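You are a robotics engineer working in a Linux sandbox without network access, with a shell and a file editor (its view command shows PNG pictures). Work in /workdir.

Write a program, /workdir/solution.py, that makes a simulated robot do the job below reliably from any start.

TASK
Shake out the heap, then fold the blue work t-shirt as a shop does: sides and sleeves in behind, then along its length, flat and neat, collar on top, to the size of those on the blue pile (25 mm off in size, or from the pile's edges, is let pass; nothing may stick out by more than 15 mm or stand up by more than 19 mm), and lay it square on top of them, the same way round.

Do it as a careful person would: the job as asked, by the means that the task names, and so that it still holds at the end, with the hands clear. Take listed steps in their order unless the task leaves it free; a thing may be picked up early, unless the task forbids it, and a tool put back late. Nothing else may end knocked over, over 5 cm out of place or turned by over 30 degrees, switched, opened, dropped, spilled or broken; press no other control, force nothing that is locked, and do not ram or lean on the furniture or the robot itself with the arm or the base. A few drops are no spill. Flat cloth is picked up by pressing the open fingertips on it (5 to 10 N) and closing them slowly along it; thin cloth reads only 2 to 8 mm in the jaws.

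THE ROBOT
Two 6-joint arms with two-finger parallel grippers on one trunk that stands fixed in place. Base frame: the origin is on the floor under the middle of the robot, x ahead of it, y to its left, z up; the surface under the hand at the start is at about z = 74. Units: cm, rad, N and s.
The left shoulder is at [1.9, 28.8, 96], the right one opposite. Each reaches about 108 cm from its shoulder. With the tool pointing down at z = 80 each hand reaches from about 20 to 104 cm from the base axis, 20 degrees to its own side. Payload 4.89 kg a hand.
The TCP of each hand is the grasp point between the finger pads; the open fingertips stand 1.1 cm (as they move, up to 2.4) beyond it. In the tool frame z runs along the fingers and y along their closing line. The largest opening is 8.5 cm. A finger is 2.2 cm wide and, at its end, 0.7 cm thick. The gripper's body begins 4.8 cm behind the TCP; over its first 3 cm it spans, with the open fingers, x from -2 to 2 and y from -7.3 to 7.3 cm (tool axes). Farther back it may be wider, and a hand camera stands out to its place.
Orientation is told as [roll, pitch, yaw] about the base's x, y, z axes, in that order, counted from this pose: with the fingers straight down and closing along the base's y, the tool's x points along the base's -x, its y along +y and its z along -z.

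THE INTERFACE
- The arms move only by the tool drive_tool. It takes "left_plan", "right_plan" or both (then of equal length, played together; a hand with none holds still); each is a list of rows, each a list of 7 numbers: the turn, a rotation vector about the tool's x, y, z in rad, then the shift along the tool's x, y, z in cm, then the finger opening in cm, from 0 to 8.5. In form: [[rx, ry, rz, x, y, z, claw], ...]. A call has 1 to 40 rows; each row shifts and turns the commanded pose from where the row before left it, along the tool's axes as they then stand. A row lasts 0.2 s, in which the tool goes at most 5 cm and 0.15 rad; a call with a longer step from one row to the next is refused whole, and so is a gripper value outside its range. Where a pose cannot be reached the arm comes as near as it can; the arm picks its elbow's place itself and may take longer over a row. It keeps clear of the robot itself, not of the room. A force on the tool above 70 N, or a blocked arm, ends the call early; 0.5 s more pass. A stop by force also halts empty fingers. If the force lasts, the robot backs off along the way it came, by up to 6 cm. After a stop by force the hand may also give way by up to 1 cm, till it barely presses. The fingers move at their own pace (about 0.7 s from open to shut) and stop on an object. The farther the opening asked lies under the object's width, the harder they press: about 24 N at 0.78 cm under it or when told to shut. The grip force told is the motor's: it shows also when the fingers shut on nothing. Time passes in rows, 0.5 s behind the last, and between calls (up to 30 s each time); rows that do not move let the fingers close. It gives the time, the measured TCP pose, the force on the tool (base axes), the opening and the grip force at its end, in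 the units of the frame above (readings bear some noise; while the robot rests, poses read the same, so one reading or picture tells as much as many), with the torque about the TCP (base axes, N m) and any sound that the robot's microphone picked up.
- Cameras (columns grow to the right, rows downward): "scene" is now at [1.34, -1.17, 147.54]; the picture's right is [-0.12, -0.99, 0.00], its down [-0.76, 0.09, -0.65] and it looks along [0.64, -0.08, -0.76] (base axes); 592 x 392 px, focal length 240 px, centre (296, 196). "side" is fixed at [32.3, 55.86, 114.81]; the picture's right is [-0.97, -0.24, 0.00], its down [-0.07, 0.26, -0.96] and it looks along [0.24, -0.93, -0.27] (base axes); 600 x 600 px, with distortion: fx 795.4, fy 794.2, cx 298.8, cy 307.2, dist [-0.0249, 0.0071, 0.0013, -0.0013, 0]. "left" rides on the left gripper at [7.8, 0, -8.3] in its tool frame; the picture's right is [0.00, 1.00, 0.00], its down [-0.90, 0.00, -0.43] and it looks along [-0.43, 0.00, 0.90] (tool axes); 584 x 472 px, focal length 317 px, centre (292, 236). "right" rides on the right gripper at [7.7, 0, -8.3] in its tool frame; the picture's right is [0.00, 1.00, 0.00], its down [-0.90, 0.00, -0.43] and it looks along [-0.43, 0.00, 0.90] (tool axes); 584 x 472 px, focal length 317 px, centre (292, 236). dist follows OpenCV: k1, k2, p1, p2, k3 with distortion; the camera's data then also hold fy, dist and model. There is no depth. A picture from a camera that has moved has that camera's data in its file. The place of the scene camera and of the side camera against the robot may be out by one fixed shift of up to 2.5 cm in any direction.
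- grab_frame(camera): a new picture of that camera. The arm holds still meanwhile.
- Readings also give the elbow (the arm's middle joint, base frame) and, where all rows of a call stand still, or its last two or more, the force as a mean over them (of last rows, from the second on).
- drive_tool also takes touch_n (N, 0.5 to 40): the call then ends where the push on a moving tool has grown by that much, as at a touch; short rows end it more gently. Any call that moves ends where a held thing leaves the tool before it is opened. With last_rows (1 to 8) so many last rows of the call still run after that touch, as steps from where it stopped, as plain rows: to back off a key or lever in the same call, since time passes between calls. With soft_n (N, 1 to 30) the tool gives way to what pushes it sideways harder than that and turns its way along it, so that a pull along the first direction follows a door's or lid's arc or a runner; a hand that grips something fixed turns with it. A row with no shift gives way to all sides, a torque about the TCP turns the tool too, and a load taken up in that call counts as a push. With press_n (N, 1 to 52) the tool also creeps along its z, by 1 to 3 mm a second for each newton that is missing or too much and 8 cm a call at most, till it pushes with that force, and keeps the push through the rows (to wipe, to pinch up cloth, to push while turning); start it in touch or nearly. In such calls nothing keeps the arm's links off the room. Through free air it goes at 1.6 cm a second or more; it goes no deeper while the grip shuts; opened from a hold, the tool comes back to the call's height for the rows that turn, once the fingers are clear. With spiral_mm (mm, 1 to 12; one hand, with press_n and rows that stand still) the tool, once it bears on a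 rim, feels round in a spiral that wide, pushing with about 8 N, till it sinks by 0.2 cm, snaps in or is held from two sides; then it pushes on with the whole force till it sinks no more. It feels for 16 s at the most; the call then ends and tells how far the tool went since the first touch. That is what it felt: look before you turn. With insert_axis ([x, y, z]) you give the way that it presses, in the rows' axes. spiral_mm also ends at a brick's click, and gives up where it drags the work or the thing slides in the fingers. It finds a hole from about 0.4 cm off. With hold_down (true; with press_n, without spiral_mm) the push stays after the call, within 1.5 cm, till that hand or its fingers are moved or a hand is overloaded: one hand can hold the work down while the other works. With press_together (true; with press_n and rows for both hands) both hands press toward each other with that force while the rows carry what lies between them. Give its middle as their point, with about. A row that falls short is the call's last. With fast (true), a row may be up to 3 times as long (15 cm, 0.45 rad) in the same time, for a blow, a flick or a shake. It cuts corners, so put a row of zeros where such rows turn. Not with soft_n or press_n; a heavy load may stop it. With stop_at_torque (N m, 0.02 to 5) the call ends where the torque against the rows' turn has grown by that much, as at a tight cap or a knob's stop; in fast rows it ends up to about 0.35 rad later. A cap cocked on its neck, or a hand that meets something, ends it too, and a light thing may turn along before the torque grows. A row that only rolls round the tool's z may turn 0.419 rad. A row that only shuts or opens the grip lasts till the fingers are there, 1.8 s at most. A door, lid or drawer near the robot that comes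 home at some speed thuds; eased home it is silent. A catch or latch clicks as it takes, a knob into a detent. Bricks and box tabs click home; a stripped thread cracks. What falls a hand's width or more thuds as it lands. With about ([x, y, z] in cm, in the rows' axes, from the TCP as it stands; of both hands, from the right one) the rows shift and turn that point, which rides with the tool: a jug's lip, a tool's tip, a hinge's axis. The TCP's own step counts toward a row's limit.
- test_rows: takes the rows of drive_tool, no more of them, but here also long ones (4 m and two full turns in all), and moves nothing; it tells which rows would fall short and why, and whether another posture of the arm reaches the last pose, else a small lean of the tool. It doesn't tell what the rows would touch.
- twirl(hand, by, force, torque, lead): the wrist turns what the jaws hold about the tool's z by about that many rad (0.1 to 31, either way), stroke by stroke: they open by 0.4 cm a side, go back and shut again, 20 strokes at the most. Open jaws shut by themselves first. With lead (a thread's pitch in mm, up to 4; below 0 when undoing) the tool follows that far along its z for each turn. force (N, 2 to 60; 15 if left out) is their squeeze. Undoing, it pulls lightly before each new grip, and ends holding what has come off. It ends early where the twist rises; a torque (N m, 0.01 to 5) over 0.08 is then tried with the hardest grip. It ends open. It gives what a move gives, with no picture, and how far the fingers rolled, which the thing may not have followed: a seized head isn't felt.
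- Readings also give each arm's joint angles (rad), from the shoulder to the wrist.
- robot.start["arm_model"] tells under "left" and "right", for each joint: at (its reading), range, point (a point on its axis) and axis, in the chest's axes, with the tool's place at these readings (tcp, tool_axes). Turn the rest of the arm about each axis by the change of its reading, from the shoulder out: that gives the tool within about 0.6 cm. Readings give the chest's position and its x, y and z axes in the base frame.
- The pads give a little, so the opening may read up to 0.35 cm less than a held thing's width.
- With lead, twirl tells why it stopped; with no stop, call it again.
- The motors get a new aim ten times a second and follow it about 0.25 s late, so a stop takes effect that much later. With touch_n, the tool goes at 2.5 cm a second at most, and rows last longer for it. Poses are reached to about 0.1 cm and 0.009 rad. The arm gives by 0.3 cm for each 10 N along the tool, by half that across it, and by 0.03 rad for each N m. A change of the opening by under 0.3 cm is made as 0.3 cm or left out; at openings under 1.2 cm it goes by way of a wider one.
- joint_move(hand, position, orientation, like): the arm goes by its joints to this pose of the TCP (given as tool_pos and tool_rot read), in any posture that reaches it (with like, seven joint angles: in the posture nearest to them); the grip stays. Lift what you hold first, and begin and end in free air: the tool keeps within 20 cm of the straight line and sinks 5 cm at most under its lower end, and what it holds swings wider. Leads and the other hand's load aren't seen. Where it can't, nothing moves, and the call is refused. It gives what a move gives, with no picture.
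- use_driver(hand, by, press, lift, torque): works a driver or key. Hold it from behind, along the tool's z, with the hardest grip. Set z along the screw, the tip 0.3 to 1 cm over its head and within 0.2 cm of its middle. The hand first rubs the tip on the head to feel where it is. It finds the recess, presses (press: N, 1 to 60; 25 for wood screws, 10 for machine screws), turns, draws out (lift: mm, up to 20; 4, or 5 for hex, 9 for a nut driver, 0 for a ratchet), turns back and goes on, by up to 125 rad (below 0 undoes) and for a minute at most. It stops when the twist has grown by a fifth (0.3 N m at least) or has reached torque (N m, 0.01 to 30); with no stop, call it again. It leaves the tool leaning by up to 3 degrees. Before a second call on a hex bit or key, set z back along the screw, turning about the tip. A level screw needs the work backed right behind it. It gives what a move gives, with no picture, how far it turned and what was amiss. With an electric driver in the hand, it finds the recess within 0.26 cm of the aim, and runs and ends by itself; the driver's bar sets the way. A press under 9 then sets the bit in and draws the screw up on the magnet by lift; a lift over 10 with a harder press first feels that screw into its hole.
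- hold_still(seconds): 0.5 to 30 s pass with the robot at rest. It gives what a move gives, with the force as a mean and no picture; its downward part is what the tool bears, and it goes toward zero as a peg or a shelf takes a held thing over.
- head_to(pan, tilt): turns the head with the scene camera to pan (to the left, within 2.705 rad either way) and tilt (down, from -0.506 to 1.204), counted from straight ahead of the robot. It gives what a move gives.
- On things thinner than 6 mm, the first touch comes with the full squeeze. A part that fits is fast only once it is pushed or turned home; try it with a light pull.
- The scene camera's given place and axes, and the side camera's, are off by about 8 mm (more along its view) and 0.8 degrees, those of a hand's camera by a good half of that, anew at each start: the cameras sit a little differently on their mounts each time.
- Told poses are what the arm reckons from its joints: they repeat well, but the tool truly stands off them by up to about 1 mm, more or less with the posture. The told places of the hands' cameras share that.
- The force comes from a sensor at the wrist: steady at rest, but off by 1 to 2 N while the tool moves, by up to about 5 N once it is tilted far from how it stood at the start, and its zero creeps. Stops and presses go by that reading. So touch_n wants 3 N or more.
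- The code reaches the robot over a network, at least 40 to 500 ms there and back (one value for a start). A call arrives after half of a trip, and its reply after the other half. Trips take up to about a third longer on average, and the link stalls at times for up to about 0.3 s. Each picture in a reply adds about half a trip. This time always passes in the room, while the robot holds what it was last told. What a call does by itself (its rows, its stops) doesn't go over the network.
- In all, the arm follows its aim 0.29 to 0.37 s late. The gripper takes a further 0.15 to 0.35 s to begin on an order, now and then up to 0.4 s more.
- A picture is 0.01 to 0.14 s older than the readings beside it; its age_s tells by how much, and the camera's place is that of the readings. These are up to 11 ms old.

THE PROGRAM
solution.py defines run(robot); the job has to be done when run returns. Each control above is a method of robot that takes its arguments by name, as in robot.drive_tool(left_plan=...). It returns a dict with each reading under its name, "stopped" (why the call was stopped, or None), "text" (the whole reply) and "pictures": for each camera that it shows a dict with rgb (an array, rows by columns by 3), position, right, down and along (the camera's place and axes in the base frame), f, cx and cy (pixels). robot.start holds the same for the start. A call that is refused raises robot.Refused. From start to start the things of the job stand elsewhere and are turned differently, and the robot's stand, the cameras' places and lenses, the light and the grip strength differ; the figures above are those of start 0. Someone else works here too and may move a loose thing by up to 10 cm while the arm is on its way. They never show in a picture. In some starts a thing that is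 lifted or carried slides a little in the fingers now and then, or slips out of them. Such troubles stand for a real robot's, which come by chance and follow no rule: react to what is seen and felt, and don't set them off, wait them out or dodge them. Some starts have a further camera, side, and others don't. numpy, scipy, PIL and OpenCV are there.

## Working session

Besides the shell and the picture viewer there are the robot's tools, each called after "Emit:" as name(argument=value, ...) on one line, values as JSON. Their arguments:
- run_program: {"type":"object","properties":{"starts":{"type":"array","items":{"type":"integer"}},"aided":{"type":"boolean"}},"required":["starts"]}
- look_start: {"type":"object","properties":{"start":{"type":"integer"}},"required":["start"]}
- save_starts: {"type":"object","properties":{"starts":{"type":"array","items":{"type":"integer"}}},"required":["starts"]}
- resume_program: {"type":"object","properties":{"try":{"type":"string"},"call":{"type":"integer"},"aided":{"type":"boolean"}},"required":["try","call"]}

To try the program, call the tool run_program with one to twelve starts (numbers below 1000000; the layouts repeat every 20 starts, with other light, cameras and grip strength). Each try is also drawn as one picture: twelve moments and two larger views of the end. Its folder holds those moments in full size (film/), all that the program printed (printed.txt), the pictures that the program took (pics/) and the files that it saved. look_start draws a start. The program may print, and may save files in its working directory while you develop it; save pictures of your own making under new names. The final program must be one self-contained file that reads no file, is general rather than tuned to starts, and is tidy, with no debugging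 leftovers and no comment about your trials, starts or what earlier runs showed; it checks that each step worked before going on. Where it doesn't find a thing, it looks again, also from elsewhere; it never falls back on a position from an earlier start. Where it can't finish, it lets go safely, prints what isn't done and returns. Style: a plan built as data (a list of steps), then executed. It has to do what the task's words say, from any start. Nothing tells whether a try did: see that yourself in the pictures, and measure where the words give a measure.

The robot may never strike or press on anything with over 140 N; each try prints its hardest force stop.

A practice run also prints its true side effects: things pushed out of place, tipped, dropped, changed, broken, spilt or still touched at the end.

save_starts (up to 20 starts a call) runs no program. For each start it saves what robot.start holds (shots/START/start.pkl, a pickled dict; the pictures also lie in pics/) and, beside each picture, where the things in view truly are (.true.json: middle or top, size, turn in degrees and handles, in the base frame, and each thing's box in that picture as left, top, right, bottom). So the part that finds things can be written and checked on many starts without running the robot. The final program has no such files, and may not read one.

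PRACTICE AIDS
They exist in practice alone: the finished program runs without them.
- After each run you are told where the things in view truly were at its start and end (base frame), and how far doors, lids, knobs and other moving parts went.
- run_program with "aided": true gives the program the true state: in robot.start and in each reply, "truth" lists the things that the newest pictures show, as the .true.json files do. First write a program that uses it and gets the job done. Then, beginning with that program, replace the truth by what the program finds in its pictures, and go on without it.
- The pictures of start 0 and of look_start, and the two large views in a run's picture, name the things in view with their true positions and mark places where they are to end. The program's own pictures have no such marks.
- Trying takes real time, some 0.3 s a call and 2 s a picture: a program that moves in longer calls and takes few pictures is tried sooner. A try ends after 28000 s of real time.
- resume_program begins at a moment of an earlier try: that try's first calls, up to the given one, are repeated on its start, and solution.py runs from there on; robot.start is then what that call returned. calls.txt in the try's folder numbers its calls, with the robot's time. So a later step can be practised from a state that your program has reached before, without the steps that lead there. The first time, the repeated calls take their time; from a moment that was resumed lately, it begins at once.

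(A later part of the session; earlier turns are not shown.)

View /workdir/tmp/a.png

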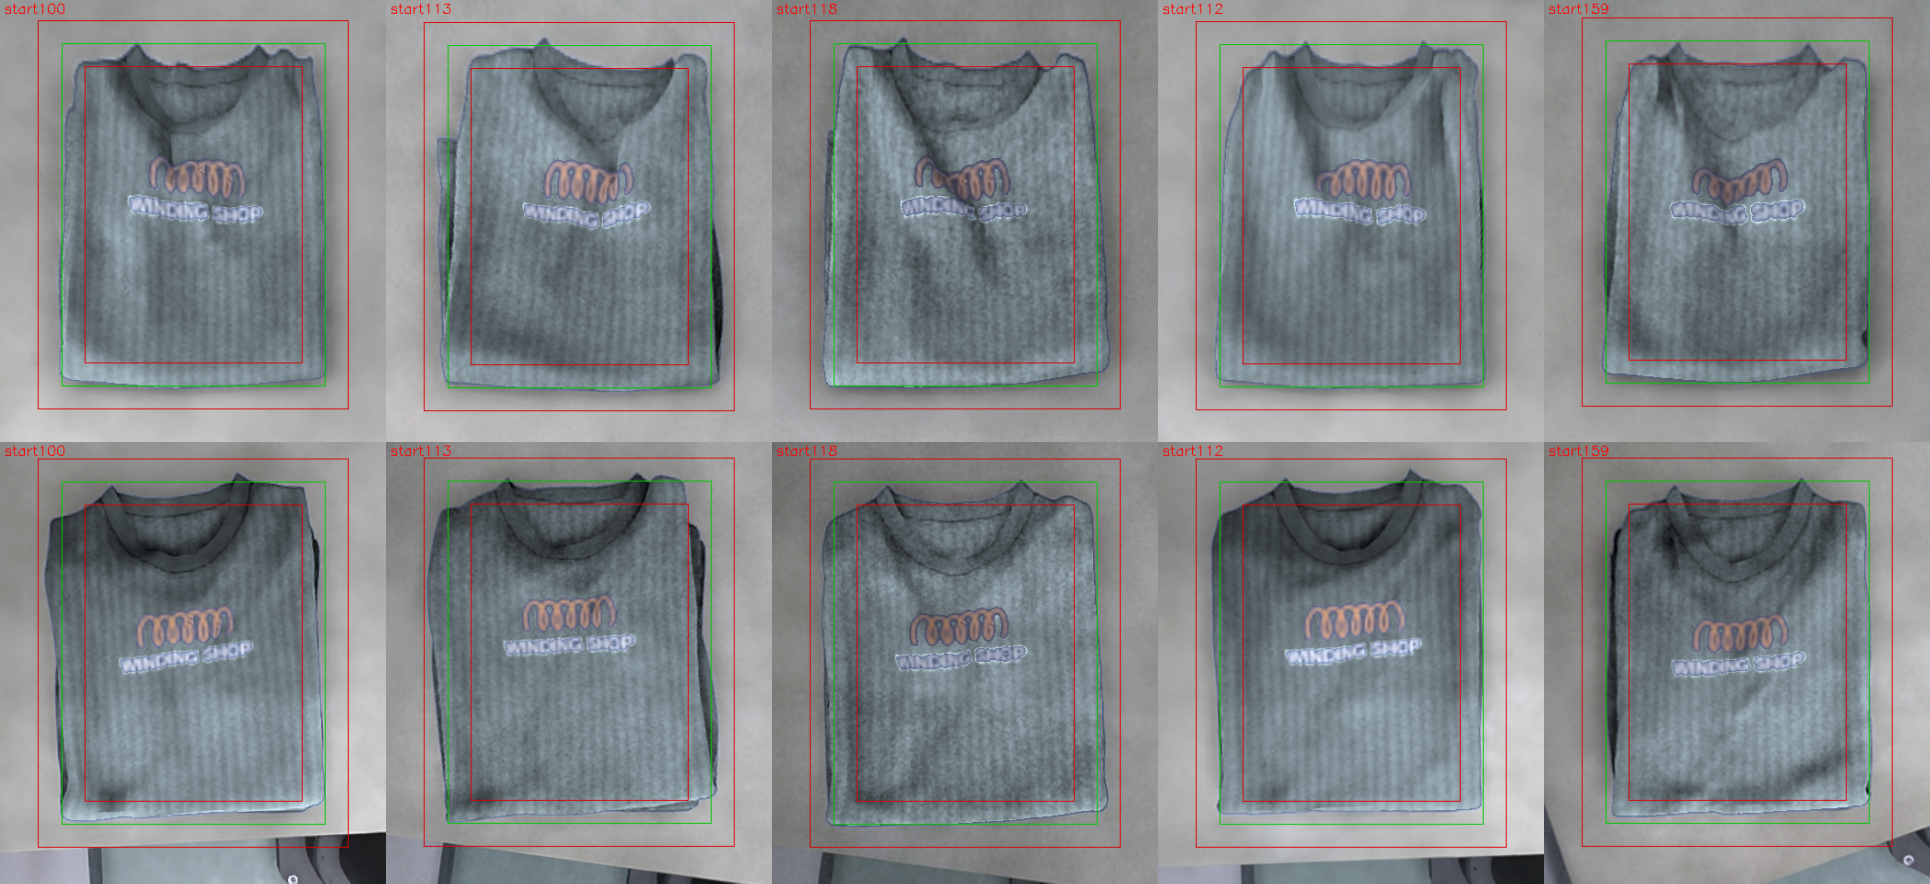

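```bash
cd /workdir; cat mk.sh; wc -l src/*.py; cat src/c_job.py
```

```text
#!/bin/bash
# usage: mk.sh [extra python lines for practice]
cd /workdir; cat src/a_head.py src/b_see.py src/c_job.py > src/final.py; cat src/final.py src/hooks.py > solution.py; for l in "$@"; do echo "$l" >> solution.py; done
   299 src/a_head.py
   239 src/b_see.py
   666 src/c_job.py
  1204 src/final.py
   118 src/hooks.py
  2526 total
# ---------------------------------------------------------------- handling cloth

HANG_AT, HANG_Z = np.array([46.0, -2.0]), 150.0
ONE_CORNER = 0.6                                # jaws wider than this hold more than one corner
LOFT = np.array([1.3, 0.6])                     # a fresh fold looks this much longer and wider than one on the pile
TWO_LAYERS, ALL_LAYERS = 0.3, 0.5               # jaws narrower than this hold less of a folded shirt


@dataclass
class Job:
    """What the steps know and hand on to one another."""
    arms: Arms
    pile: Frame = None
    pile_z: float = BENCH_Z + 3
    pile_print: np.ndarray = None               # along and across, on the pile
    shirt: Frame = None
    cloth: np.ndarray = None                    # where the shirt was last seen in the plan view
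    corners: dict = None                        # where each hand is to take it up
    just_held: np.ndarray = None
    depth: float = 60.0                         # how far down it last hung
    by_hem: bool = False
    print_seen: bool = False
    on_pile: bool = False
    setbacks: int = 0


def shirt_in(job, pictures, z=BENCH_Z + 0.4):
    """The plan view of some pictures, and the shirt's patch in it, which is empty if they do not show it."""
    view, valid = plan_view(pictures, z)
    valid &= NEAR_BENCH & ~job.pile.covers(GRID, 2.5)
    for camera in (picture['position'] for picture in pictures):
        valid &= ~job.pile.covers(GRID + (camera[:2] - GRID) * (job.pile_z - z) / (camera[2] - z), 2)
    return view, max(patches(blue(view) & valid), key=area, default=np.zeros_like(valid))


def survey(job, z=BENCH_Z + 0.4):
    """Looks for the shirt from over the middle of the bench and, failing that, from farther left."""
    pictures = []
    for y in (-9, 32):
        pictures += look_down(job.arms, (53, y))
        view, job.cloth = shirt_in(job, pictures, z)
        if area(job.cloth) > 150:
            return view, job.cloth
    raise Setback('the shirt is not to be seen on the bench')


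def can_pinch(job, points):
    """Whether points are on the bench, in reach and clear of the pile."""
    reach = np.min([size(points - arm_base(h)) for h in HANDS], 0)
    return (points > [BENCH_X[0] + 0.5, BENCH_Y[0] + 4]).all(-1) & (reach < 106) & ~job.pile.covers(points, 4.5)


def press_and_close(arms, grips, z, opening, force):
    """Presses the open fingertips on the cloth and closes them along it; grips is hand -> (point, yaw)."""
    aside, over, near, down, nudge = {}, {}, {}, {}, {}
    for hand, (point, yaw) in grips.items():
        lean = lean_for(hand, [*point, z + 3])
        if size(lean) > 0.01:                   # both fingertips have to stay level with the bench
            radial = nearest_angle(angle_of(lean), yaw, np.pi)
            yaw = radial + np.clip(yaw - radial, -0.8, 0.8)
            lean = heading(yaw) * (lean @ lean) / (heading(yaw) @ lean)
        tilt = size(lean)
        low = tips_at(point + unit(lean) * min(3 * tilt, 1) * 0.8 * np.cos(tilt),
                      z + 0.75 - 0.75 * (opening / 7) ** 2 * np.cos(tilt) + 1.1 * np.sin(tilt), lean)['point']
        aside[hand] = to([min(point[0], 70), SIDE[hand] * max(SIDE[hand] * point[1], 16), z + 28], yaw, claw=opening)
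        over[hand], near[hand], down[hand] = (to(np.add(low, [0, 0, up]), yaw, lean, opening) for up in (11, 2, 0))
        nudge[hand] = np.r_[0.12 * heading(yaw), 0]
    arms.move([aside] * (len(grips) - 1) + [over, near, {**down, 'rows': 2}])
    closing = [opening, opening, *np.linspace(opening, 1.2, 5)[1:]]
    arms.move([{h: to(by=nudge[h] * (-1) ** k, claw=claw) for h in grips} for k, claw in enumerate(closing)]
              + [each(grips, claw=0), each(grips)], press_n=force)


def pinch(arms, grips, body, z=BENCH_Z, opening=4.0, force=7, least=EMPTY):
    """Pinches the cloth. A hand whose jaws close to less than least tries again, nearer to the point body."""
    for tries_left in (2, 1, 0):
        press_and_close(arms, grips, z, opening, force)
        grips = {h: (point + unit(body - point), yaw) for h, (point, yaw) in grips.items() if arms.width(h) <= least}
        if not (grips and tries_left):
            break
        arms.move([each(grips, claw=opening), each(grips, by=[0, 0, 5])])
    expect(all(arms.holds(h) for h in grips), 'a pinch has caught no cloth')


def slide_and_close(arms, frame, bites, opening):
    """Slides one finger along the bench against a side edge and shuts the other finger on it.
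    bites is hand -> (along, across) in frame, where the fingertips end."""
    aside, over, down, slide = {}, {}, {}, {}
    for h, bite in bites.items():
        inward, point = -np.sign(bite[1]) * frame.axes[1], frame.at(*bite)
        lean = lean_for(h, [*point, BENCH_Z + 3], 0.6 * inward)
        middle = middle_yaw(h, point, lean)
        yaw = np.clip(nearest_angle(frame.angle + np.pi, -SIDE[h] * np.pi / 2), middle - 2.9, middle + 2.9)
        lowest = min((tool_axes(yaw, lean) @ [x, y * (opening / 2 + 0.7), FINGERTIP - 1.3 * (opening / 8.5) ** 2])[2]
                     for x in (-1.1, 1.1) for y in (-1, 1))
        low = np.r_[tips_at(point - 2 * inward, 0, lean)['point'][:2], BENCH_Z + 0.15 - lowest]
        aside[h] = to([min(low[0], 70), low[1] + 16 * SIDE[h], 105], yaw, claw=opening)
        over[h], down[h] = to(low + [*(-2 * inward), 9], yaw, lean, opening), to(low, yaw, lean, opening)
        slide[h] = np.r_[inward, 0]
    arms.move([aside, over, {**down, 'step': 3}, {}])
    strokes = [(0, opening)] + [(2 / 3, opening)] * 3 + [(0.12, claw) for claw in np.linspace(opening, 1.2, 4)[1:]] + [(0, 0)] * 2
    arms.move([{h: to(by=way * slide[h], claw=claw) for h in bites} for way, claw in strokes], press_n=3)


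def slip_out(ways, opening):
    """Waypoints that open the jaws, draw them out from the cloth and lift them; ways is hand -> vector."""
    return [each(ways, claw=opening), {'rows': 3, **{h: to(by=[*way, 0.35]) for h, way in ways.items()}}, each(ways, by=[0, 0, 12])]


def scoop(arms, frame, bites, opening, least=EMPTY):
    """Takes hold of side edges. A hand whose jaws close to less than least tries again, farther in."""
    for tries_left in (1, 0):
        slide_and_close(arms, frame, bites, opening)
        bites = {h: (along, across - 0.6 * np.sign(across)) for h, (along, across) in bites.items() if arms.width(h) <= least}
        if not (bites and tries_left):
            break
        arms.move(slip_out({h: 4 * np.sign(across) * frame.axes[1] for h, (_, across) in bites.items()}, opening))
    expect(all(arms.holds(h) for h in bites), 'a hand has missed the edge')


def pinch_pair(arms, points, body):
    """Pinches an edge with both hands, closing along the line between them; body is a point on the rest."""
    angle = angle_of(-left_of(points['left'] - points['right']))
    spin = np.pi * ((body - points['left']) @ heading(angle) > 0)
    grips = {}
    for h in HANDS:
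        yaw = angle - SIDE[h] * spin
        arms.half_turn[h] = SIDE[h] * np.pi * (abs(yaw - arm_plane(h, points[h])[0]) > 3.5)
        grips[h] = points[h], yaw + arms.half_turn[h]
    pinch(arms, grips, body)


def farthest_tip(job, cloth, anchor):
    points = GRID[cloth & can_pinch(job, GRID)]
    expect(len(points), 'no tip of the shirt lies free')
    return points[np.argmax(size(points - anchor))]


def pinch_tip(job, hand, cloth, anchor):
    """Pinches the tip of the cloth that lies farthest from anchor, after a close look at it."""
    tip = farthest_tip(job, cloth, anchor)
    slant = np.clip((size(tip - arm_base(hand)) - 72) / 35, 0, 0.7)
    job.arms.move([{hand: camera_aim([tip[0] - 30 * np.tan(slant), np.clip(tip[1], -36, 47), BENCH_Z + 30], 0.26 + slant)}])
    _, close = shirt_in(job, [hand_picture(job.arms, hand)], BENCH_Z + 0.7)
    close &= can_pinch(job, GRID)
    if area(close & (size(GRID - tip) < 11)) > 2:
        cloth, tip = close, farthest_tip(job, close & (size(GRID - tip) < 11), anchor)
    job.arms.half_turn[hand] = 0.0
    yaw = nearest_angle(angle_of(tip - anchor) + np.pi / 2, 0, np.pi)
    pinch(job.arms, {hand: (bite_at(cloth & can_pinch(job, GRID), tip, 1.8), yaw)}, GRID[cloth].mean(0), opening=4.5)


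def shaking(hands):
    return [each(hands, by=[0, 0, -14]), each(hands, by=[0, 0, 14])] * 2


def hanging_view(arms, top):
    """The scene camera's view of the upright plane that the shirt hangs in. Returns it, the shirt's patch,
    and for each pixel how far down from top and how far across it lies (not a number where unseen)."""
    down, across = np.meshgrid(np.arange(12, 88, 1 / PIXELS), np.arange(-30, 19, 1 / PIXELS), indexing='ij')
    view, valid = resample([arms.picture('scene')],
                           np.dstack([np.full(down.shape, HANG_AT[0]), HANG_AT[1] + across, top - FINGERTIP - down]))
    found = [mask for mask in patches(blue(view) & valid) if down[mask].min() < 24]
    expect(found, 'the shirt does not hang from the hands')
    return view, found[0], np.where(valid, down, np.nan), across


def trail(arms, hand):
    """Shakes the shirt from one hand and lowers it sideways, so that its lowest tip trails on the bench."""
    side, top = SIDE[hand], HANG_Z + 8
    arms.move([{hand: to(by=[0, 0, 8]), OTHER[hand]: to(by=[0, 0, 8], claw=4.5)},
               {hand: to([52, (arms.place(hand)[1] + HANG_AT[1]) / 2, 122], 0), OTHER[hand]: parked(OTHER[hand])},
               {hand: to([*HANG_AT, top])}, *shaking([hand]), {'rows': 3}])
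    expect(arms.holds(hand), 'the shirt has slipped from the hand')
    _, cloth, down, _ = hanging_view(arms, top)
    start, end = (-20, 21) if hand == 'left' else (9, -32)
    z = min(BENCH_Z + np.nanmax(down[cloth]) + 7, top)
    arms.move([{hand: to([50, start, z])}, {'rows': 2},
               {hand: to([58, end, max(z - 46, BENCH_Z + 10)], lean=(0, -0.4 * side)), 'step': 7}])


def hang(job):
    """Hangs the shirt taut between the hands, shakes it, and sees how it hangs."""
    arms = job.arms
    span = np.clip(arms.span() - 3, 24, 64)
    arms.move([each(by=[0, 0, 10]), arms.abreast(HANG_AT + [9, 0], 108, span), arms.abreast(HANG_AT, HANG_Z, span)])
    arms.move([{'step': 1, **{h: to(by=[0, SIDE[h] * (82 - span) / 2, 0]) for h in HANDS}}], touch_n=3.5)
    span = arms.span() - 1.2
    arms.move([arms.abreast(HANG_AT, HANG_Z, span), *shaking(HANDS), {'rows': 3}])
    expect(all(arms.holds(h) for h in HANDS), 'the shirt has slipped from a hand')
    view, cloth, down, across = hanging_view(arms, HANG_Z)
    shoulders = [np.nanmax(down[cloth & (np.abs(across - lane) < 2)], initial=0) for lane in (-16, 16)]
    body = (np.abs(across) < 15) & (down < 48)
    upright = abs(np.angle(rib_directions(view, cloth)[body].mean())) < 0.3
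    job.depth = np.nanmax(down[cloth])
    job.by_hem = 42.5 < span < 51.5 and 58 < job.depth < 78 and min(shoulders) > 49 and cloth[body].mean() > 0.95 and upright
    job.print_seen = area(cloth & ~blue(view) & (np.abs(across) < 12)) > 8


def drag_on(arms, lane, span, short, high):
    """Waypoints that lower the hanging shirt before the bench and draw it on, the hands ending at lane's
    origin. They stay high over the bench till they are short of the end."""
    def way(x, z, **how):
        return arms.abreast(lane.at((x - lane.origin[0]) / np.cos(lane.angle)), z, span, lane.angle, **how)

    before, end = BENCH_X[0] - 6, lane.origin[0]
    return [way(before, HANG_Z, step=8), {'rows': 2}, way(before, HANG_Z - 20), way(before + 18, BENCH_Z + 22, step=8),
            way(end - short, BENCH_Z + high, spin=0.4, step=8), way(end, BENCH_Z + 3.9, spin=0, step=5)]


def put_down(job, waypoints):
    """Plays the waypoints, lets go with both hands and notes where."""
    job.arms.move([*waypoints, each(claw=4.5), each(by=[0, 0, 12])])
    job.just_held = np.array([job.arms.place(h)[:2] for h in HANDS])
    job.arms.move(job.arms.withdrawn())


def spread(job):
    """Lays the hanging shirt out on the bench; the left hand comes down only beyond the pile."""
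    span = job.arms.span()
    lane = Frame(np.array([0, max(-13, span / 2 - 42)]), 0.0)
    in_the_way = GRID[job.pile.covers(GRID) & (GRID[..., 1] < lane.origin[1] + span / 2 + 6)]
    lane.origin[0] = min(max(BENCH_X[0] + job.depth + 10, in_the_way[:, 0].max(initial=78) + 12), 101)
    put_down(job, drag_on(job.arms, lane, span, short=5, high=11))


def align_scene_camera(job):
    """Finds how the scene camera sits, so that it shows the shirt's outline where the hand's camera saw it."""
    picture = job.arms.picture('scene')
    inside = depth_in(ndimage.binary_fill_holes(blue(picture['rgb'])))
    outline = np.insert(GRID[depth_in(job.cloth) == 1][::3], 2, BENCH_Z + 0.5, axis=1)
    doubt = np.array([1.5, 1.5, 1.5, 0.015, 0.015, 0.015])

    def misfit(error):
        pixels = project(remounted(picture, error * doubt), outline)
        return np.r_[ndimage.map_coordinates(inside, pixels[::-1], order=1, mode='nearest'), error]

    job.arms.mount_error['scene'] = optimize.least_squares(misfit, np.zeros(6), loss='soft_l1').x * doubt


def roll_in(job, side, hands):
    """Draws a turned side farther over till the scene camera shows its crease where it belongs.
    hands are those at the sleeve and at the hem. The second crease makes up for the first."""
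    arms, shirt = job.arms, job.shirt
    goal = job.pile.width / 2 - np.array([0.75, 0.6])
    if side < 0:
        goal -= np.clip(np.nan_to_num(crease(shirt, job.cloth, 1) - goal), -1, 1)
    for _ in range(2):
        _, cloth = shirt_in(job, [remounted(arms.picture('scene'), arms.mount_error['scene'])], BENCH_Z + 0.7)
        slid = np.median([edge(shirt, job.cloth, along, -side) - edge(shirt, cloth, along, -side) for along in range(42, 62, 2)])
        chest, hem = np.clip(np.nan_to_num(crease(shirt, cloth, side) - np.clip(slid, -2, 2) - goal), 0, 3)
        pulls = 2 * np.array([chest, max(hem - 0.3 * chest, 0)])
        if pulls.max() < 0.6:
            return
        arms.move([{'step': 2.5, **{h: to(by=[*(-side * pull * shirt.axes[1]), 0]) for h, pull in zip(hands, pulls)}}])


# ---------------------------------------------------------------- the pile

def see_pile(job, pictures):
    """The frame of the neat rectangle of cloth that the pictures show; once the pile is known, of one like it."""
    view, valid = plan_view(pictures, job.pile_z - 0.6)
    for mask in patches(blue(view) & valid & NEAR_BENCH):
        box, known = box_round(mask, np.pi), job.pile
        if 600 < area(mask) > 0.9 * box.length * box.width and box.length < 50:
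            seen = collar_frame(mask, np.pi)[0]
            if known is None or (size(seen.middle - known.middle) < 22
< truncated lines 278-371 >
..., hand, cloth, anchor)
    return hand


def shake_out(job):
    """Goes from tip to lowest tip, hand to hand, till two far corners are held; then spreads the shirt."""
    arms, hand = job.arms, take_first_tip(job)
    for turn in range(4):
        trail(arms, hand)
        job.on_pile = False
        thin, anchor = arms.width(hand) < ONE_CORNER, arms.place(hand)[:2]
        _, cloth = shirt_in(job, [arms.picture('scene')])
        hand = OTHER[hand]
        pinch_tip(job, hand, cloth & (SIDE[hand] * (GRID[..., 1] - anchor[1]) > 17), anchor)
        if turn > 0 and thin:
            break
    hang(job)
    spread(job)


def take_hem(job):
    """Takes up the likeliest pair of corners; if that is not the hem, spreading from it lays the hem bare."""
    for tries_left in (3, 2, 1, 0):
        job.just_held = np.array(list(job.corners.values()))
        pinch_pair(job.arms, job.corners, GRID[job.cloth].mean(0))
        hang(job)
        if job.by_hem or not tries_left:
            return
        spread(job)
        corners_lie_open(job)


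def turn_round(job):
    """If the front faces the robot, lays the hem down pointing away from it and changes hands."""
    arms, span = job.arms, job.arms.span()
    if not job.print_seen:
        return
    put_down(job, [arms.abreast((53, -22), 145, span - 2, 0.7, step=9), arms.abreast((55, -25), 113, span, 0.9, step=8),
                   arms.abreast((61, -17), 92, span, 1.3, 1.0, step=7), arms.abreast((64, 0), 77.6, span, np.pi / 2, 0, step=6)])
    _, cloth = survey(job)
    corners = {h: bite_at(cloth, held + [0, 3] + 3 * unit(held - job.just_held.mean(0)))
               for h, held in zip(HANDS, job.just_held[::-1])}
    pinch_pair(arms, corners, GRID[cloth].mean(0))
    hang(job)


def lay_face_down(job):
    """Lays the shirt out beside the pile, collar near."""
    beside = GRID[job.pile.covers(GRID) & (np.abs(GRID[..., 0] - BENCH_X[0] - 18) < 8)][:, 1].min(initial=32) - 36
    lane = Frame(np.array([BENCH_X[0] + 66.5, -4.0]), np.arctan2(-4 - beside, 47))
    put_down(job, drag_on(job.arms, lane, job.arms.span(), short=15, high=8))
    job.shirt = lane


def fold_side(job, side):
    """Turns one side over the back, taut between a hand at the sleeve and a hand at the hem."""
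    arms, shirt, cloth = job.arms, job.shirt, job.cloth
    far, near = HANDS[::side]
    outward = side * shirt.axes[1]
    along = {near: 3 + max(range(12, 20), key=lambda place: edge(shirt, cloth, place, side)),
             far: far_end(shirt, cloth, side * 20) - 1.8}
    bite = {h: edge(shirt, cloth, along[h], side) - 1.5 for h in HANDS}
    hinge = {near: job.pile.width / 2 + 0.8, far: job.pile.width / 2}

    def take(hand):
        pinch(arms, {hand: (shirt.at(along[hand], side * bite[hand]), shirt.angle)}, shirt.middle, opening=3.5)

    def over(hand, turn):
        # The sleeve comes in low, so that its cuff trails and does not land on edge.
        arch, end_height, lean, taut = (0.55 * (1 + np.cos(turn)), 3.0, 0.8, -0.5) if hand == near else (0.8, 1.8, 0, 0.5)
        radius = bite[hand] - hinge[hand]
        point = shirt.at(along[hand] + taut * np.sin(turn), side * (hinge[hand] + radius * np.cos(turn)))
        return tips_at(point, BENCH_Z + arch * radius * np.sin(turn) + end_height * turn / np.pi, outward * lean)

    arms.move([{h: parked(h) for h in HANDS}])
    align_scene_camera(job)
    take(near)
    arms.move([{near: tips_at(shirt.at(along[near], side * 23), BENCH_Z + max(bite[near] - 23, 4), outward * 0.8)},
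               {far: to([*shirt.at(along[far] - 22, side * 34), BENCH_Z + 22], shirt.angle)}])
    take(far)
    arms.move([{'step': 5, **{h: over(h, turn) for h in HANDS}} for turn in np.linspace(1.0, np.pi, 6)])
    expect(all(arms.holds(h) for h in HANDS), 'the side has slipped from a hand')
    roll_in(job, side, (near, far))
    arms.move([{near: to(claw=2.2), far: to(claw=3.5)},
               {near: to(by=[*(-3 * outward), 2.5]), far: to(by=[*(-2 * outward), 0.4]), 'rows': 2}, each(by=[0, 0, 9]),
               *arms.withdrawn()])


def fold_length(job):
    """Lifts the shirt by its shoulders, which draws it nearer, and lays the chest over the hem."""
    arms, shirt = job.arms, job.shirt
    scoop(arms, shirt, {h: (5.6, SIDE[h] * (edge(shirt, job.cloth, 6.6, SIDE[h]) - 2.9)) for h in HANDS}, opening=4)
    arms.half_turn = {h: 0.0 for h in HANDS}
    span, end = size(arms.tip('left') - arms.tip('right')) + 2.4, 2 * job.pile.length - 8.6
    path = [  # along, height, half turns of the wrists, inward lean, cm a row
        (4.6, 4, 0.95, 0.6, 6), (-7.4, 10, 0.8, 0.7, 6), (-5.4, 12, 0.45, 0.7, 6), (2.6, 9, 0.15, 0.7, 6),
        (15.6, 7, 0.05, 0.7, 6), (end - 20, 7, 0, 0.7, 6),
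        (end - 8, 11, 0, 0.7, 10), (end - 2.5, 6.8, 0, 0.7, 10), (end, 2.6, 0, 0.6, 3)]
    arms.move([arms.abreast(shirt.at(along), BENCH_Z + FINGERTIP + height, span, shirt.angle, turns * np.pi, inward, step=step)
               for along, height, turns, inward, step in path], ease=3)
    expect(all(arms.holds(h) for h in HANDS), 'a shoulder has slipped from the hand')
    arms.move(slip_out({h: SIDE[h] * 4.5 * shirt.axes[1] for h in HANDS}, 2.6) + arms.withdrawn())


def lay_on_pile(job):
    """Takes all layers at the side next to the pile and draws the shirt up on to it, lying flat."""
    look_at_pile(job)
    arms, shirt, pile = job.arms, job.shirt, job.pile
    # The hands stop a little short: the held edge falls forward when they open. In a turn the cloth lags.
    turn = nearest_angle(pile.angle - shirt.angle, 0)
    goal = Frame(pile.at((pile.length - shirt.length) / 2 - 0.65 + 1.2 * turn, 1.5 + 1.5 * turn), shirt.angle + 0.96 * turn - 0.026)
    along = max(2 * shirt.length - SHIRT_LENGTH, 4.3) + 6.2         # well over the hem, which lies beneath
    side = edge(shirt, job.cloth, along, -1)
    askew = np.clip(side - edge(shirt, job.cloth, 5, -1), 0, 3)     # how far the lower half shows beside the shoulder
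    lane = next((lane for lane in np.arange(4 - side, 0) if size(goal.at(shirt.length - 2, lane) - arm_base('right')) < 106.3), 0.0)
    held = {'left': (along, 3.25 - side - askew / 2), 'right': (far_end(shirt, job.cloth, lane) - 1.7, lane)}
    arms.move([dict(left=parked('left'))])
    pinch(arms, {'right': (shirt.at(*held['right']), nearest_angle(shirt.angle + np.pi / 2, -np.pi / 2))}, shirt.middle,
          z=BENCH_Z + 0.7, opening=5, force=8, least=TWO_LAYERS)
    scoop(arms, shirt, {'left': (along, 3.7 - side)}, opening=5, least=ALL_LAYERS)
    yaws, leans = {h: arms.state(h)[3] for h in HANDS}, {'left': np.zeros(2), 'right': np.array([0, -0.7])}

    def way(part, short, height, step):
        frame = Frame(shirt.origin + part * (goal.at(0, short) - shirt.origin), shirt.angle + part * (goal.angle - shirt.angle))
        return {'step': step, **{h: tips_at(frame.at(*held[h]), job.pile_z + height, leans[h] @ frame.axes * min(part / 0.3, 1),
                                            yaw=yaws[h] + frame.angle - shirt.angle) for h in HANDS}}

    path = [  # part of the way to a place beside the goal, how far beside, height over the pile, cm a row
        (0.06, 16, 0.2, 2), (0.3, 16, 9, 4), (1, 16, 9, 4), (1, 7, 6.75, 4), (1, 0.6, 4.5, 2), (1, 0, 2.6, 1)]
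    job.on_pile = True
    arms.move([way(*stage) for stage in path], ease=3)
    expect(all(arms.holds(h) for h in HANDS), 'the shirt has slipped from a hand')
    arms.move(slip_out({'left': -2.5 * pile.axes[1], 'right': 2 * pile.axes[0]}, 3.5) + [dict(right=to([45, 0, 110], 0))])
    pat(job, [pile.at(along - 1, -10.5), pile.at(pile.length - 3.2, lane + 0.5)])


def clear(job, hands):
    """Opens the hands where they are and parks them."""
    arms = job.arms
    arms.move([each(hands, claw=4.5), {h: to(by=[0, 0, 10 * (arms.place(h)[2] < 100)]) for h in hands}])
    arms.move(arms.withdrawn(hands))


def set_down(job, hands):
    """Lays what the hands hold in the middle of the bench."""
    half = min(job.arms.span() / 2, 20) * (len(hands) - 1)
    job.arms.move([{h: to([x, SIDE[h] * half - 12, z], 0) for h in hands} for x, z in ((50, 115), (48, 145), (56, 115), (74, 82))])


def let_go(job):
    """Sets down whatever is carried, and takes the hands clear."""
    arms = job.arms
    holding = [h for h in HANDS if arms.holds(h)]
    if any(arms.place(h)[2] > BENCH_Z + 20 or arms.place(h)[0] < BENCH_X[0] + 3 for h in holding):
        if len(holding) == 1:
            succeeds(clear, job, [OTHER[holding[0]]])
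        hanging = len(holding) == 2 and arms.place('left')[2] > HANG_Z - 20
        if not (hanging and succeeds(spread, job)):
            succeeds(set_down, job, holding)
    succeeds(clear, job, HANDS)


# ---------------------------------------------------------------- the checks

def pile_is_measured(job):
    pictures = over_pile(job)
    job.pile = see_pile(job, pictures)
    expect(job.pile, 'the pile is not where it was seen')
    job.pile_print = print_on_pile(job, pictures, job.pile_z)


def corners_lie_open(job):
    """Chooses the corners to take up next."""
    view, cloth = survey(job)
    for score, ends in corner_pairs(view, cloth, job.just_held):
        bites = np.array([bite_at(cloth, end) for end in ends])
        job.corners = max((dict(zip(HANDS, order)) for order in (bites, bites[::-1])), key=room_for)
        if score > 0.6 and room_for(job.corners) > 0 and can_pinch(job, bites).all():
            return
    raise Setback('no pair of corners lies open')


def hangs_by_hem(job):
    expect(job.by_hem and all(job.arms.holds(h) for h in HANDS), 'the shirt does not hang open from its hem')


def back_faces_robot(job):
    hangs_by_hem(job)
    expect(not job.print_seen, 'the front still faces the robot')


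def lies_face_down(job):
    view, cloth = survey(job)
    lane = Frame(job.shirt.origin, job.shirt.angle)
    neck, misfit = fit_neck(cloth, Frame(lane.at(lane.local(GRID[cloth])[:, 0].min()), lane.angle), 18, turn=1)
    end = far_end(lane, cloth, 0, 6) - 6
    hem = lane.at(end, (edge(lane, cloth, end, 1) - edge(lane, cloth, end, -1)) / 2)
    job.shirt = Frame(neck.origin, angle_of(hem - neck.origin), size(hem - neck.origin) + 6)
    sides = [edge(job.shirt, cloth, along, side) for along in range(34, 60, 4) for side in (1, -1)]
    sleeves = [max(edge(job.shirt, cloth, along, side) for along in range(12, 20)) for side in (1, -1)]
    expect(misfit < 0.9 and job.shirt.length > 65 and np.ptp(sides) < 2.5 and min(sides) > 21.5, 'the shirt does not lie flat')
    expect(min(sleeves) > 26.3, 'a sleeve does not lie out')
    expect(area(~blue(view) & ndimage.binary_erosion(cloth, iterations=8)) < 8, 'the shirt lies face up')


def one_side_is_in(job):
    _, cloth = survey(job, BENCH_Z + 0.7)
    excess = np.array([edge(job.shirt, cloth, along, 1) for along in range(8, 60, 2)]) - job.pile.width / 2
    expect(excess.min() > -3.3 and excess.max() < 2.3, 'the side has not folded in evenly')
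    expect(min(edge(job.shirt, cloth, along, -1) for along in range(14, 60, 2)) > 21, 'the other side no longer lies flat')


def lies_as_strip(job):
    _, cloth = survey(job, BENCH_Z + 0.7)
    strip, misfit = collar_frame(cloth, nearest_angle(job.shirt.angle, 0, np.pi))
    expect(misfit < 1.0 and strip.length > 64 and abs(strip.width - job.pile.width) < 2.5, 'the sides have not folded in evenly')
    job.shirt = strip


def lies_folded(job):
    view, cloth = survey(job, BENCH_Z + 1.5)
    folded, misfit = collar_frame(cloth, nearest_angle(job.shirt.angle, np.pi, np.pi))
    expect(misfit < 1.0 and print_spot(view, ndimage.binary_erosion(cloth, iterations=8)) is not None,
           'collar and print do not lie on top')
    job.shirt, job.on_pile = folded, False
    excess = np.array([folded.length - job.pile.length, folded.width - job.pile.width]) - LOFT
    expect(np.abs(excess).max() < 2.2, 'the folded shirt is not the size of the pile')


def lies_on_pile(job):
    pictures, z = over_pile(job), job.pile_z + 2.5
    view, valid = plan_view(pictures, z)
    found = [mask for mask in patches(blue(view) & valid & NEAR_BENCH) if (mask & job.pile.covers(GRID, -8)).any()]
    expect(found and job.pile.covers(GRID[found[0]], 2.6).all(), 'the shirt juts out from the pile')
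    expect(size(print_on_pile(job, pictures, z) - job.pile_print) < 3.5, "the shirt's print does not lie over the pile's")


# ---------------------------------------------------------------- the plan

@dataclass
class Step:
    name: str
    do: Callable
    check: Callable
    back_to: str                                # where to go on if what the step starts from is lost


PLAN = [
    Step('find the pile', find_pile, pile_is_measured, 'find the pile'),
    Step('shake out the heap', shake_out, corners_lie_open, 'shake out the heap'),
    Step('take up the hem', take_hem, hangs_by_hem, 'shake out the heap'),
    Step('turn the back to the robot', turn_round, back_faces_robot, 'take up the hem'),
    Step('lay the shirt face down', lay_face_down, lies_face_down, 'take up the hem'),
    Step('fold in one side and sleeve', partial(fold_side, side=1), one_side_is_in, 'shake out the heap'),
    Step('fold in the other side and sleeve', partial(fold_side, side=-1), lies_as_strip, 'shake out the heap'),
    Step('fold along the length', fold_length, lies_folded, 'shake out the heap'),
    Step('lay the shirt on the pile', lay_on_pile, lies_on_pile, 'shake out the heap'),
]
NAMES = [step.name for step in PLAN]
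MOST_SETBACKS, MOST_SECONDS = 12, 1000


def succeeds(action, job, *arguments):
    try:
        action(job, *arguments)
    except (Setback, job.arms.robot.Refused):
        return False
    return True


def step_to_resume(job, index, failures):
    """Where to go on after a setback: at the same step if what it starts from is still there, or else at an
    earlier one; the farther back, the more often the step has failed."""
    back = [NAMES.index(step.back_to) for step in PLAN]
    if index > 0:
        succeeds(look_at_pile, job)
    for _ in range(failures - 1):
        index = back[index]
    while back[index] != index and not succeeds(PLAN[index - 1].check, job):
        index = back[index]
    return index


def run(robot):
    job, index, failed = Job(Arms(robot)), 0, []
    while index < len(PLAN):
        step = PLAN[index]
        try:
            step.do(job)
            step.check(job)
            index += 1
        except (Setback, robot.Refused) as reason:
            print(f'Could not {step.name}: {reason}')
            let_go(job)
            job.setbacks += 1
            if job.setbacks > MOST_SETBACKS or job.arms.reading['t'] > MOST_SECONDS:
                print('Not done:', '; '.join(NAMES[index:]))
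                return
            failed.append(index)
            index = step_to_resume(job, index, failed.count(index))
            if PLAN[index].back_to == NAMES[index]:
                failed.clear()
    succeeds(clear, job, HANDS)
    print('The shirt lies folded on the pile.')
```

```bash
cd /workdir; cat src/hooks.py; cat dev/ed.py; cat tmp/k2.py; cat tmp/s9.py
```

```text
# ---- practice-only logging
import time as _time, pickle as _pickle, traceback as _tb
_LOG=open('log.txt','w'); _TXT=open('texts.txt','w'); np.set_printoptions(legacy='1.25')
def _f(x):
    if isinstance(x,Frame): return f'F({x.origin[0]:.1f},{x.origin[1]:.1f},{np.degrees(x.angle):.1f}deg,{x.length:.1f}x{x.width:.1f})'
    if isinstance(x,np.ndarray): return str(np.round(x,1).tolist()).replace(' ','')
    if isinstance(x,(tuple,list)): return '('+','.join(map(_f,x))+')'
    if isinstance(x,dict): return _f(list(x.values()))
    return str(round(x,2)) if isinstance(x,float) else str(x)
def log(*a): print(*map(_f,a),file=_LOG,flush=True)
class _Stop(BaseException): pass
_S=dict(n=0,truth='',t0=None,cap=1e9,last=None,step='',stop_at=())
_call=Arms.call
def _piles(o):
    x=str([(t['centre'],t['yaw']) for t in (o.get('truth') or []) if t.get('name','').startswith('folded')]).replace(' ','')
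    if x!='[]' and x not in _S.setdefault('piles',set()): log('  true pile',x); _S['piles'].add(x)
def _logged(s,name,**k):
    t=_time.time(); t0=s.reading['t']
    if _S['t0'] is None: _S['t0']=t0
    o=_call(s,name,**k); _S['n']+=1; L=s.reading; n=_S['n']
    tr=[x for x in (o.get('truth') or []) if x.get('name','').startswith('blue')]
    if name=='grab_frame':
        _pickle.dump({'pic':o['pictures'][k['camera']],'truth':o.get('truth'),'mount':s.mount_error.get(k['camera'])},open(f'p{n:03d}.pkl','wb'))
        _piles(o)
        if tr:
            x=str([tr[0][a] for a in ('top_z','own_corners','neck','lies_open')]).replace(' ',''); _S['last']=tr[0]
            if x!=_S['truth']: log(f'#{n} pic',k['camera'],x)
            _S['truth']=x
        return o
    extra=[l[:150] for l in o.get('text','').split('\n') if 'reach' in l or 'short' in l or 'sound' in l]
    log(f"#{n} t={L['t']} dt={L['t']-t0:.1f} n={max([len(v) for a,v in k.items() if a.endswith('plan')]+[0])} r={_time.time()-t:.0f}", *[f"|{np.round(L[h+'_tool_pos'],1).tolist()} w={L[h+'_grip_width']} F={np.round(L[h+'_wrist_force']).astype(int).tolist()}".replace(', ',',') for h in HANDS],(o.get('stopped') or '')[:90],*extra)
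    _TXT.write(f'#{n} {name} '+o.get('text','')+'\n'); _TXT.flush()
    if _S['step'] in _S.get('film',()) and name=='drive_tool' and (min(L[h+'_tool_pos'][2] for h in HANDS)<100 or any(s.holds(h) for h in HANDS)):
        for c in dict.fromkeys(_S['cams']+['scene']*(_S['step']=='lay_on_pile')+list(HANDS)*('press_n' in k and _S.get('close',0))): 
            g=s.robot.grab_frame(camera=c); cv2.imwrite(f's{n:03d}_{c}.jpg',g['pictures'][c]['rgb'][:,:,::-1]); _piles(g)
    return o
Arms.call=_logged
def keep(name,view,mask=None,marks=()):
    _pickle.dump({'view':np.ascontiguousarray(np.clip(view[:,:,::-1],0,255).astype('u1')),'mask':mask,'marks':marks,'truth':_S['last']},open(f"v{_S['n']:03d}_{name}.pkl",'wb'))
def _wrap(name,after):
    f=globals()[name]
    def g(*a,**k):
        r=f(*a,**k); after(r,*a,**k); return r
    globals()[name]=g
_wrap('survey',lambda r,job,*a,**k:keep(_S['step'],*r))
_wrap('print_on_pile',lambda r,*a:log('  print',r))
_wrap('see_pile',lambda r,job,p:log('  pile',r,job.pile_z))
_wrap('calibrate',lambda r,job:log('  mount',job.arms.mount_error['left']*[10,10,10,1000,1000,1000]))
def _hung(r,job):
    log('  hang',job.depth,job.by_hem,job.arms.span(),'print',job.print_seen)
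    if not job.by_hem and job.arms.reading['t']-_S['t0']>_S['cap']: log('CAP'); raise _Stop()
_wrap('hang',_hung)
_wrap('hanging_view',lambda r,arms,top:(log('  hangs',float(np.nanmax(r[2][r[1]]))),cv2.imwrite(f"h{_S['n']:03d}.jpg",r[0][:,::-1,::-1].astype('u1'))))
_wrap('fit_neck',lambda r,*a,**k:log('  neck',r))
_wrap('collar_frame',lambda r,m,a:log('  collar',r,[(round(edge(r[0],m,v,1),1),round(edge(r[0],m,v,-1),1)) for v in range(6,int(r[0].length),6)]))
_wrap('crease',lambda r,f,m,s:log('  crease',s,r,[round(edge(f,m,v,s),1) for v in range(9,66,4)],'other',[round(edge(f,m,v,-s),1) for v in range(42,62,4)]))
_wrap('align_scene_camera',lambda r,job:log('  scene mount',job.arms.mount_error['scene']*[10,10,10,1000,1000,1000]))
_wrap('corner_pairs',lambda r,*a:log('  pairs',r[:3]))
_press=press_and_close
def press_and_close(arms,grips,*a):
    log('  pinch',list(grips),grips); _press(arms,grips,*a)
def _step(step,tag):
    do,check=step.do,step.check; step.tag=tag
    def g(job):
        t=job.arms.reading['t']-(_S['t0'] or 0)
        if t>_S['cap'] and tag in ('shake_out','take_hem'): log('CAP'); raise _Stop()
        _S['step']=tag; log('STEP',tag,job.shirt)
        try: do(job)
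        except (Setback,job.arms.robot.Refused) as e:
            log('SETBACK',tag,e)
            if tag in _S['stop_at']: raise _Stop()
            raise
        _S['fresh']=tag
    def c(job):
        fresh=_S.pop('fresh',None)==tag
        try: _S['ok']=0; check(job); _S['ok']=1
        except Setback as e:
            log('CHECK FAILED' if fresh else 'recheck failed',tag,e)
            if fresh and any(w in str(e) for w in _S.get('go_on',())) and (tag=='fold_left' or 23<job.shirt.width<36 and (job.shirt.length>64 if tag=='fold_right' else 30<job.shirt.length<42)): return
            if tag in _S['stop_at']: raise _Stop()
            raise
        finally:
            if tag in ('lay_face_down','fold_left'): log('  edges',job.shirt,[(round(edge(job.shirt,job.cloth,v,1),1),round(edge(job.shirt,job.cloth,v,-1),1)) for v in (7,11,18,26,34,42,50,58,64)])
            if fresh and tag=='lay_on_pile' and _S.get('profile'): _final(job)
    step.do,step.check=g,c
TUNE={}
def _stereo(job):
    r=highest_spot(job); log('STEREO',_S['n'],r[0] if r[0] is not None else 'none',float(r[1]),'true',_S['last']['top_z']-job.pile_z if _S['last'] else 0); return r[0] if r[0] is not None else np.array([33.,-13])
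def _final(job):
    P=job.pile; A=job.arms; _pickle.dump((P.origin,P.angle,P.length,P.width,job.pile_z,_S['n']),open('final.pkl','wb')); log('FINAL',P)
    _stereo(job)
    pat(job,[P.at(*s) for s in ((18.5,-12.6),(28,-12.6),(31.3,-12.6),(31.3,12.6),(21,12.6))],TUNE.get('low',1.0)); s=_stereo(job)
    yaw=nearest_angle(P.angle+np.pi/2,-np.pi/2,np.pi); at=lambda s,h,**k:dict(left=tips_at(P.at(*s),job.pile_z+h,yaw=yaw,claw=0),**k)
    s=np.clip(s,[2,-13],[35,13])
    A.move([at(s,10),at(s,1.3,step=2),at(s,1.3,rows=3)]); A.move([at(s,10,step=4)]); s=_stereo(job)
    s=np.clip(s,[2,-13],[35,13]); d=unit(np.array([20,0])-s) if size(np.array([20,0])-s)>11 else np.array([-1.,0])
    A.move([at(s,10),at(s,1.9,step=2),at(s,1.9,rows=2),at(s+TUNE.get('drag',1.3)*d,1.9,rows=3),at(s+TUNE.get('drag',1.3)*d,1.9,rows=2)]); A.move([at(s+TUNE.get('drag',1.3)*d,10,step=4)]); _stereo(job)
    raise _Stop()


for _s,_t in zip(PLAN,'find_pile shake_out take_hem turn_round lay_face_down fold_left fold_right fold_length lay_on_pile'.split()): _step(_s,_t)
_run=run
def run(robot):
    _S['cams']=['side' if 'side' in robot.start.get('pictures',()) else 'scene']
    if _S.get('by_start'): v=_S['by_start'][int(robot.start['left_tool_pos'][0]*100)%len(_S['by_start'])]; TUNE.update(v); log('VARIANT',str(v))
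    if _S.get('variants'):
        k=int(np.argmin([size(np.array(p)-robot.start['left_tool_pos']) for p,_ in _S['variants']])); TUNE.update(_S['variants'][k][1]); log('VARIANT',str(_S['variants'][k][1]))
    if _S.get('resume'):
        name,pile,z,mount,angle=_S['resume']; k=[s.tag for s in PLAN].index(name); first=PLAN[k-1].check
        def setup(job):
            job.pile,job.pile_z=Frame(np.array(pile[:2]),np.radians(pile[2]),*pile[3:]),z; job.arms.mount_error['left']=np.array(mount)/[10,10,10,1000,1000,1000]
            _S['step']='setup'; job.shirt=Frame(np.array([34.,-9]),angle); first(job)
        PLAN[:k]=[Step(n,lambda job:0,lambda job:0,n) for n in NAMES[:k]]; PLAN[0].do=setup
    try: _run(robot)
    except _Stop: pass
    except Exception: log('CRASH',_tb.format_exc()); raise
import re
A,B,C,H='/workdir/src/a_head.py','/workdir/src/b_see.py','/workdir/src/c_job.py','/workdir/src/hooks.py'
def sub(f,a,b):
    s=open(f).read(); assert s.count(a)==1,(f,a,s.count(a)); open(f,'w').write(s.replace(a,b))
def subdef(f,name,new):
    s=open(f).read(); m=re.search(r'^def '+name+r'\(.*?(?=^\S|\Z)',s,re.S|re.M); assert m,name
    open(f,'w').write(s[:m.start()]+(new.strip('\n')+'\n\n\n' if new.strip() else '')+s[m.end():])
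import sys,os; sys.path.insert(0,'/workdir/dev'); sys.path.insert(0,'/workdir/src'); sys.path.insert(0,'/workdir/tmp'); sys.path.insert(0,'/workdir/tmp/loc'); os.chdir('/workdir/tmp/m0')
from kmock import *
import solution as S, lanes
S.look_at_pile=lambda job:0
class M(KMock):
    def rep(s,**k):
        o=KMock.rep(s,**k)
        for h in ARM: o[h+'_grip_width']=max(s.w[h],.8)
        return o
def rel(p,g,l):
    h=np.ones(g.shape[:2]); h[146,20]=3; return h
S.relief=rel
for n,sh in [(19,(101.4,-3.2,180.8,37)),(3,(104,1.6,192,36)),(4,(104,-7,176,35)),(1,(98,2,193,38.5)),(7,(103,2,178,35))]:
    t=lanes.PILES[n]; a=np.radians(t[1]+270); c=np.array(t[0][:2]); print('==',n,sh)
    m=M(0,None); job=S.Job(S.Arms(m)); job.pile=S.Frame(c-17.9*S.heading(a),a,35.8,27.5); job.pile_z=77.8
    job.shirt=S.Frame(np.array(sh[:2]),np.radians(sh[2]),sh[3],29); job.cloth=job.shirt.covers(S.GRID)
    S.hand_picture=lambda *a:0; S.over_pile(job)
    S.lay_on_pile(job); S.over_pile(job)
    try: S._final(job)
    except S._Stop: pass
    S.clear(job,S.HANDS)
import sys,os,time; sys.path.insert(0,'/workdir/dev'); sys.path.insert(0,'/workdir/tmp/loc')
from sim import *
n=int(sys.argv[1]); W=f'/workdir/tmp/m{n%2}'; os.makedirs(W,exist_ok=True); os.chdir(W); os.system('rm -f *.pkl *.jpg')
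import solution as S
m=Sim(n,flip=bool(int(sys.argv[2])),c=1.4,dead=.3); m.cl.place([35,-9],0.1); ims=[shot(m,3.3)]; t=time.time(); m.verbose=0
g0=m.grab_frame; err=np.random.default_rng(n).normal(size=6)*[1.3,1.3,1.5,.012,.012,.012]; print(np.round(-err*[10,10,10,1e3,1e3,1e3]))
def gf(camera):
    o=g0(camera)
    if camera=='scene': o['pictures'][camera]=S.remounted(o['pictures'][camera],err)
    return o
m.grab_frame=gf
def lay(job): job.shirt=S.Frame(np.array([99.5,-4.]),.1)
for k in (1,2,3): S.PLAN[k].do=S.PLAN[k].check=lambda job:0
S.PLAN[4].do=lay; S.MOST_SETBACKS=0
for st in S.PLAN[5:]:
    def g(job,do=st.do,name=st.name):
        try: do(job)
        finally: ims.append(shot(m,3.3)); print(name,round(m.t),round(time.time()-t),flush=True); mont(ims,5,f'/workdir/tmp/s{n%2}.png')
    st.do=g
S.run(m)
```

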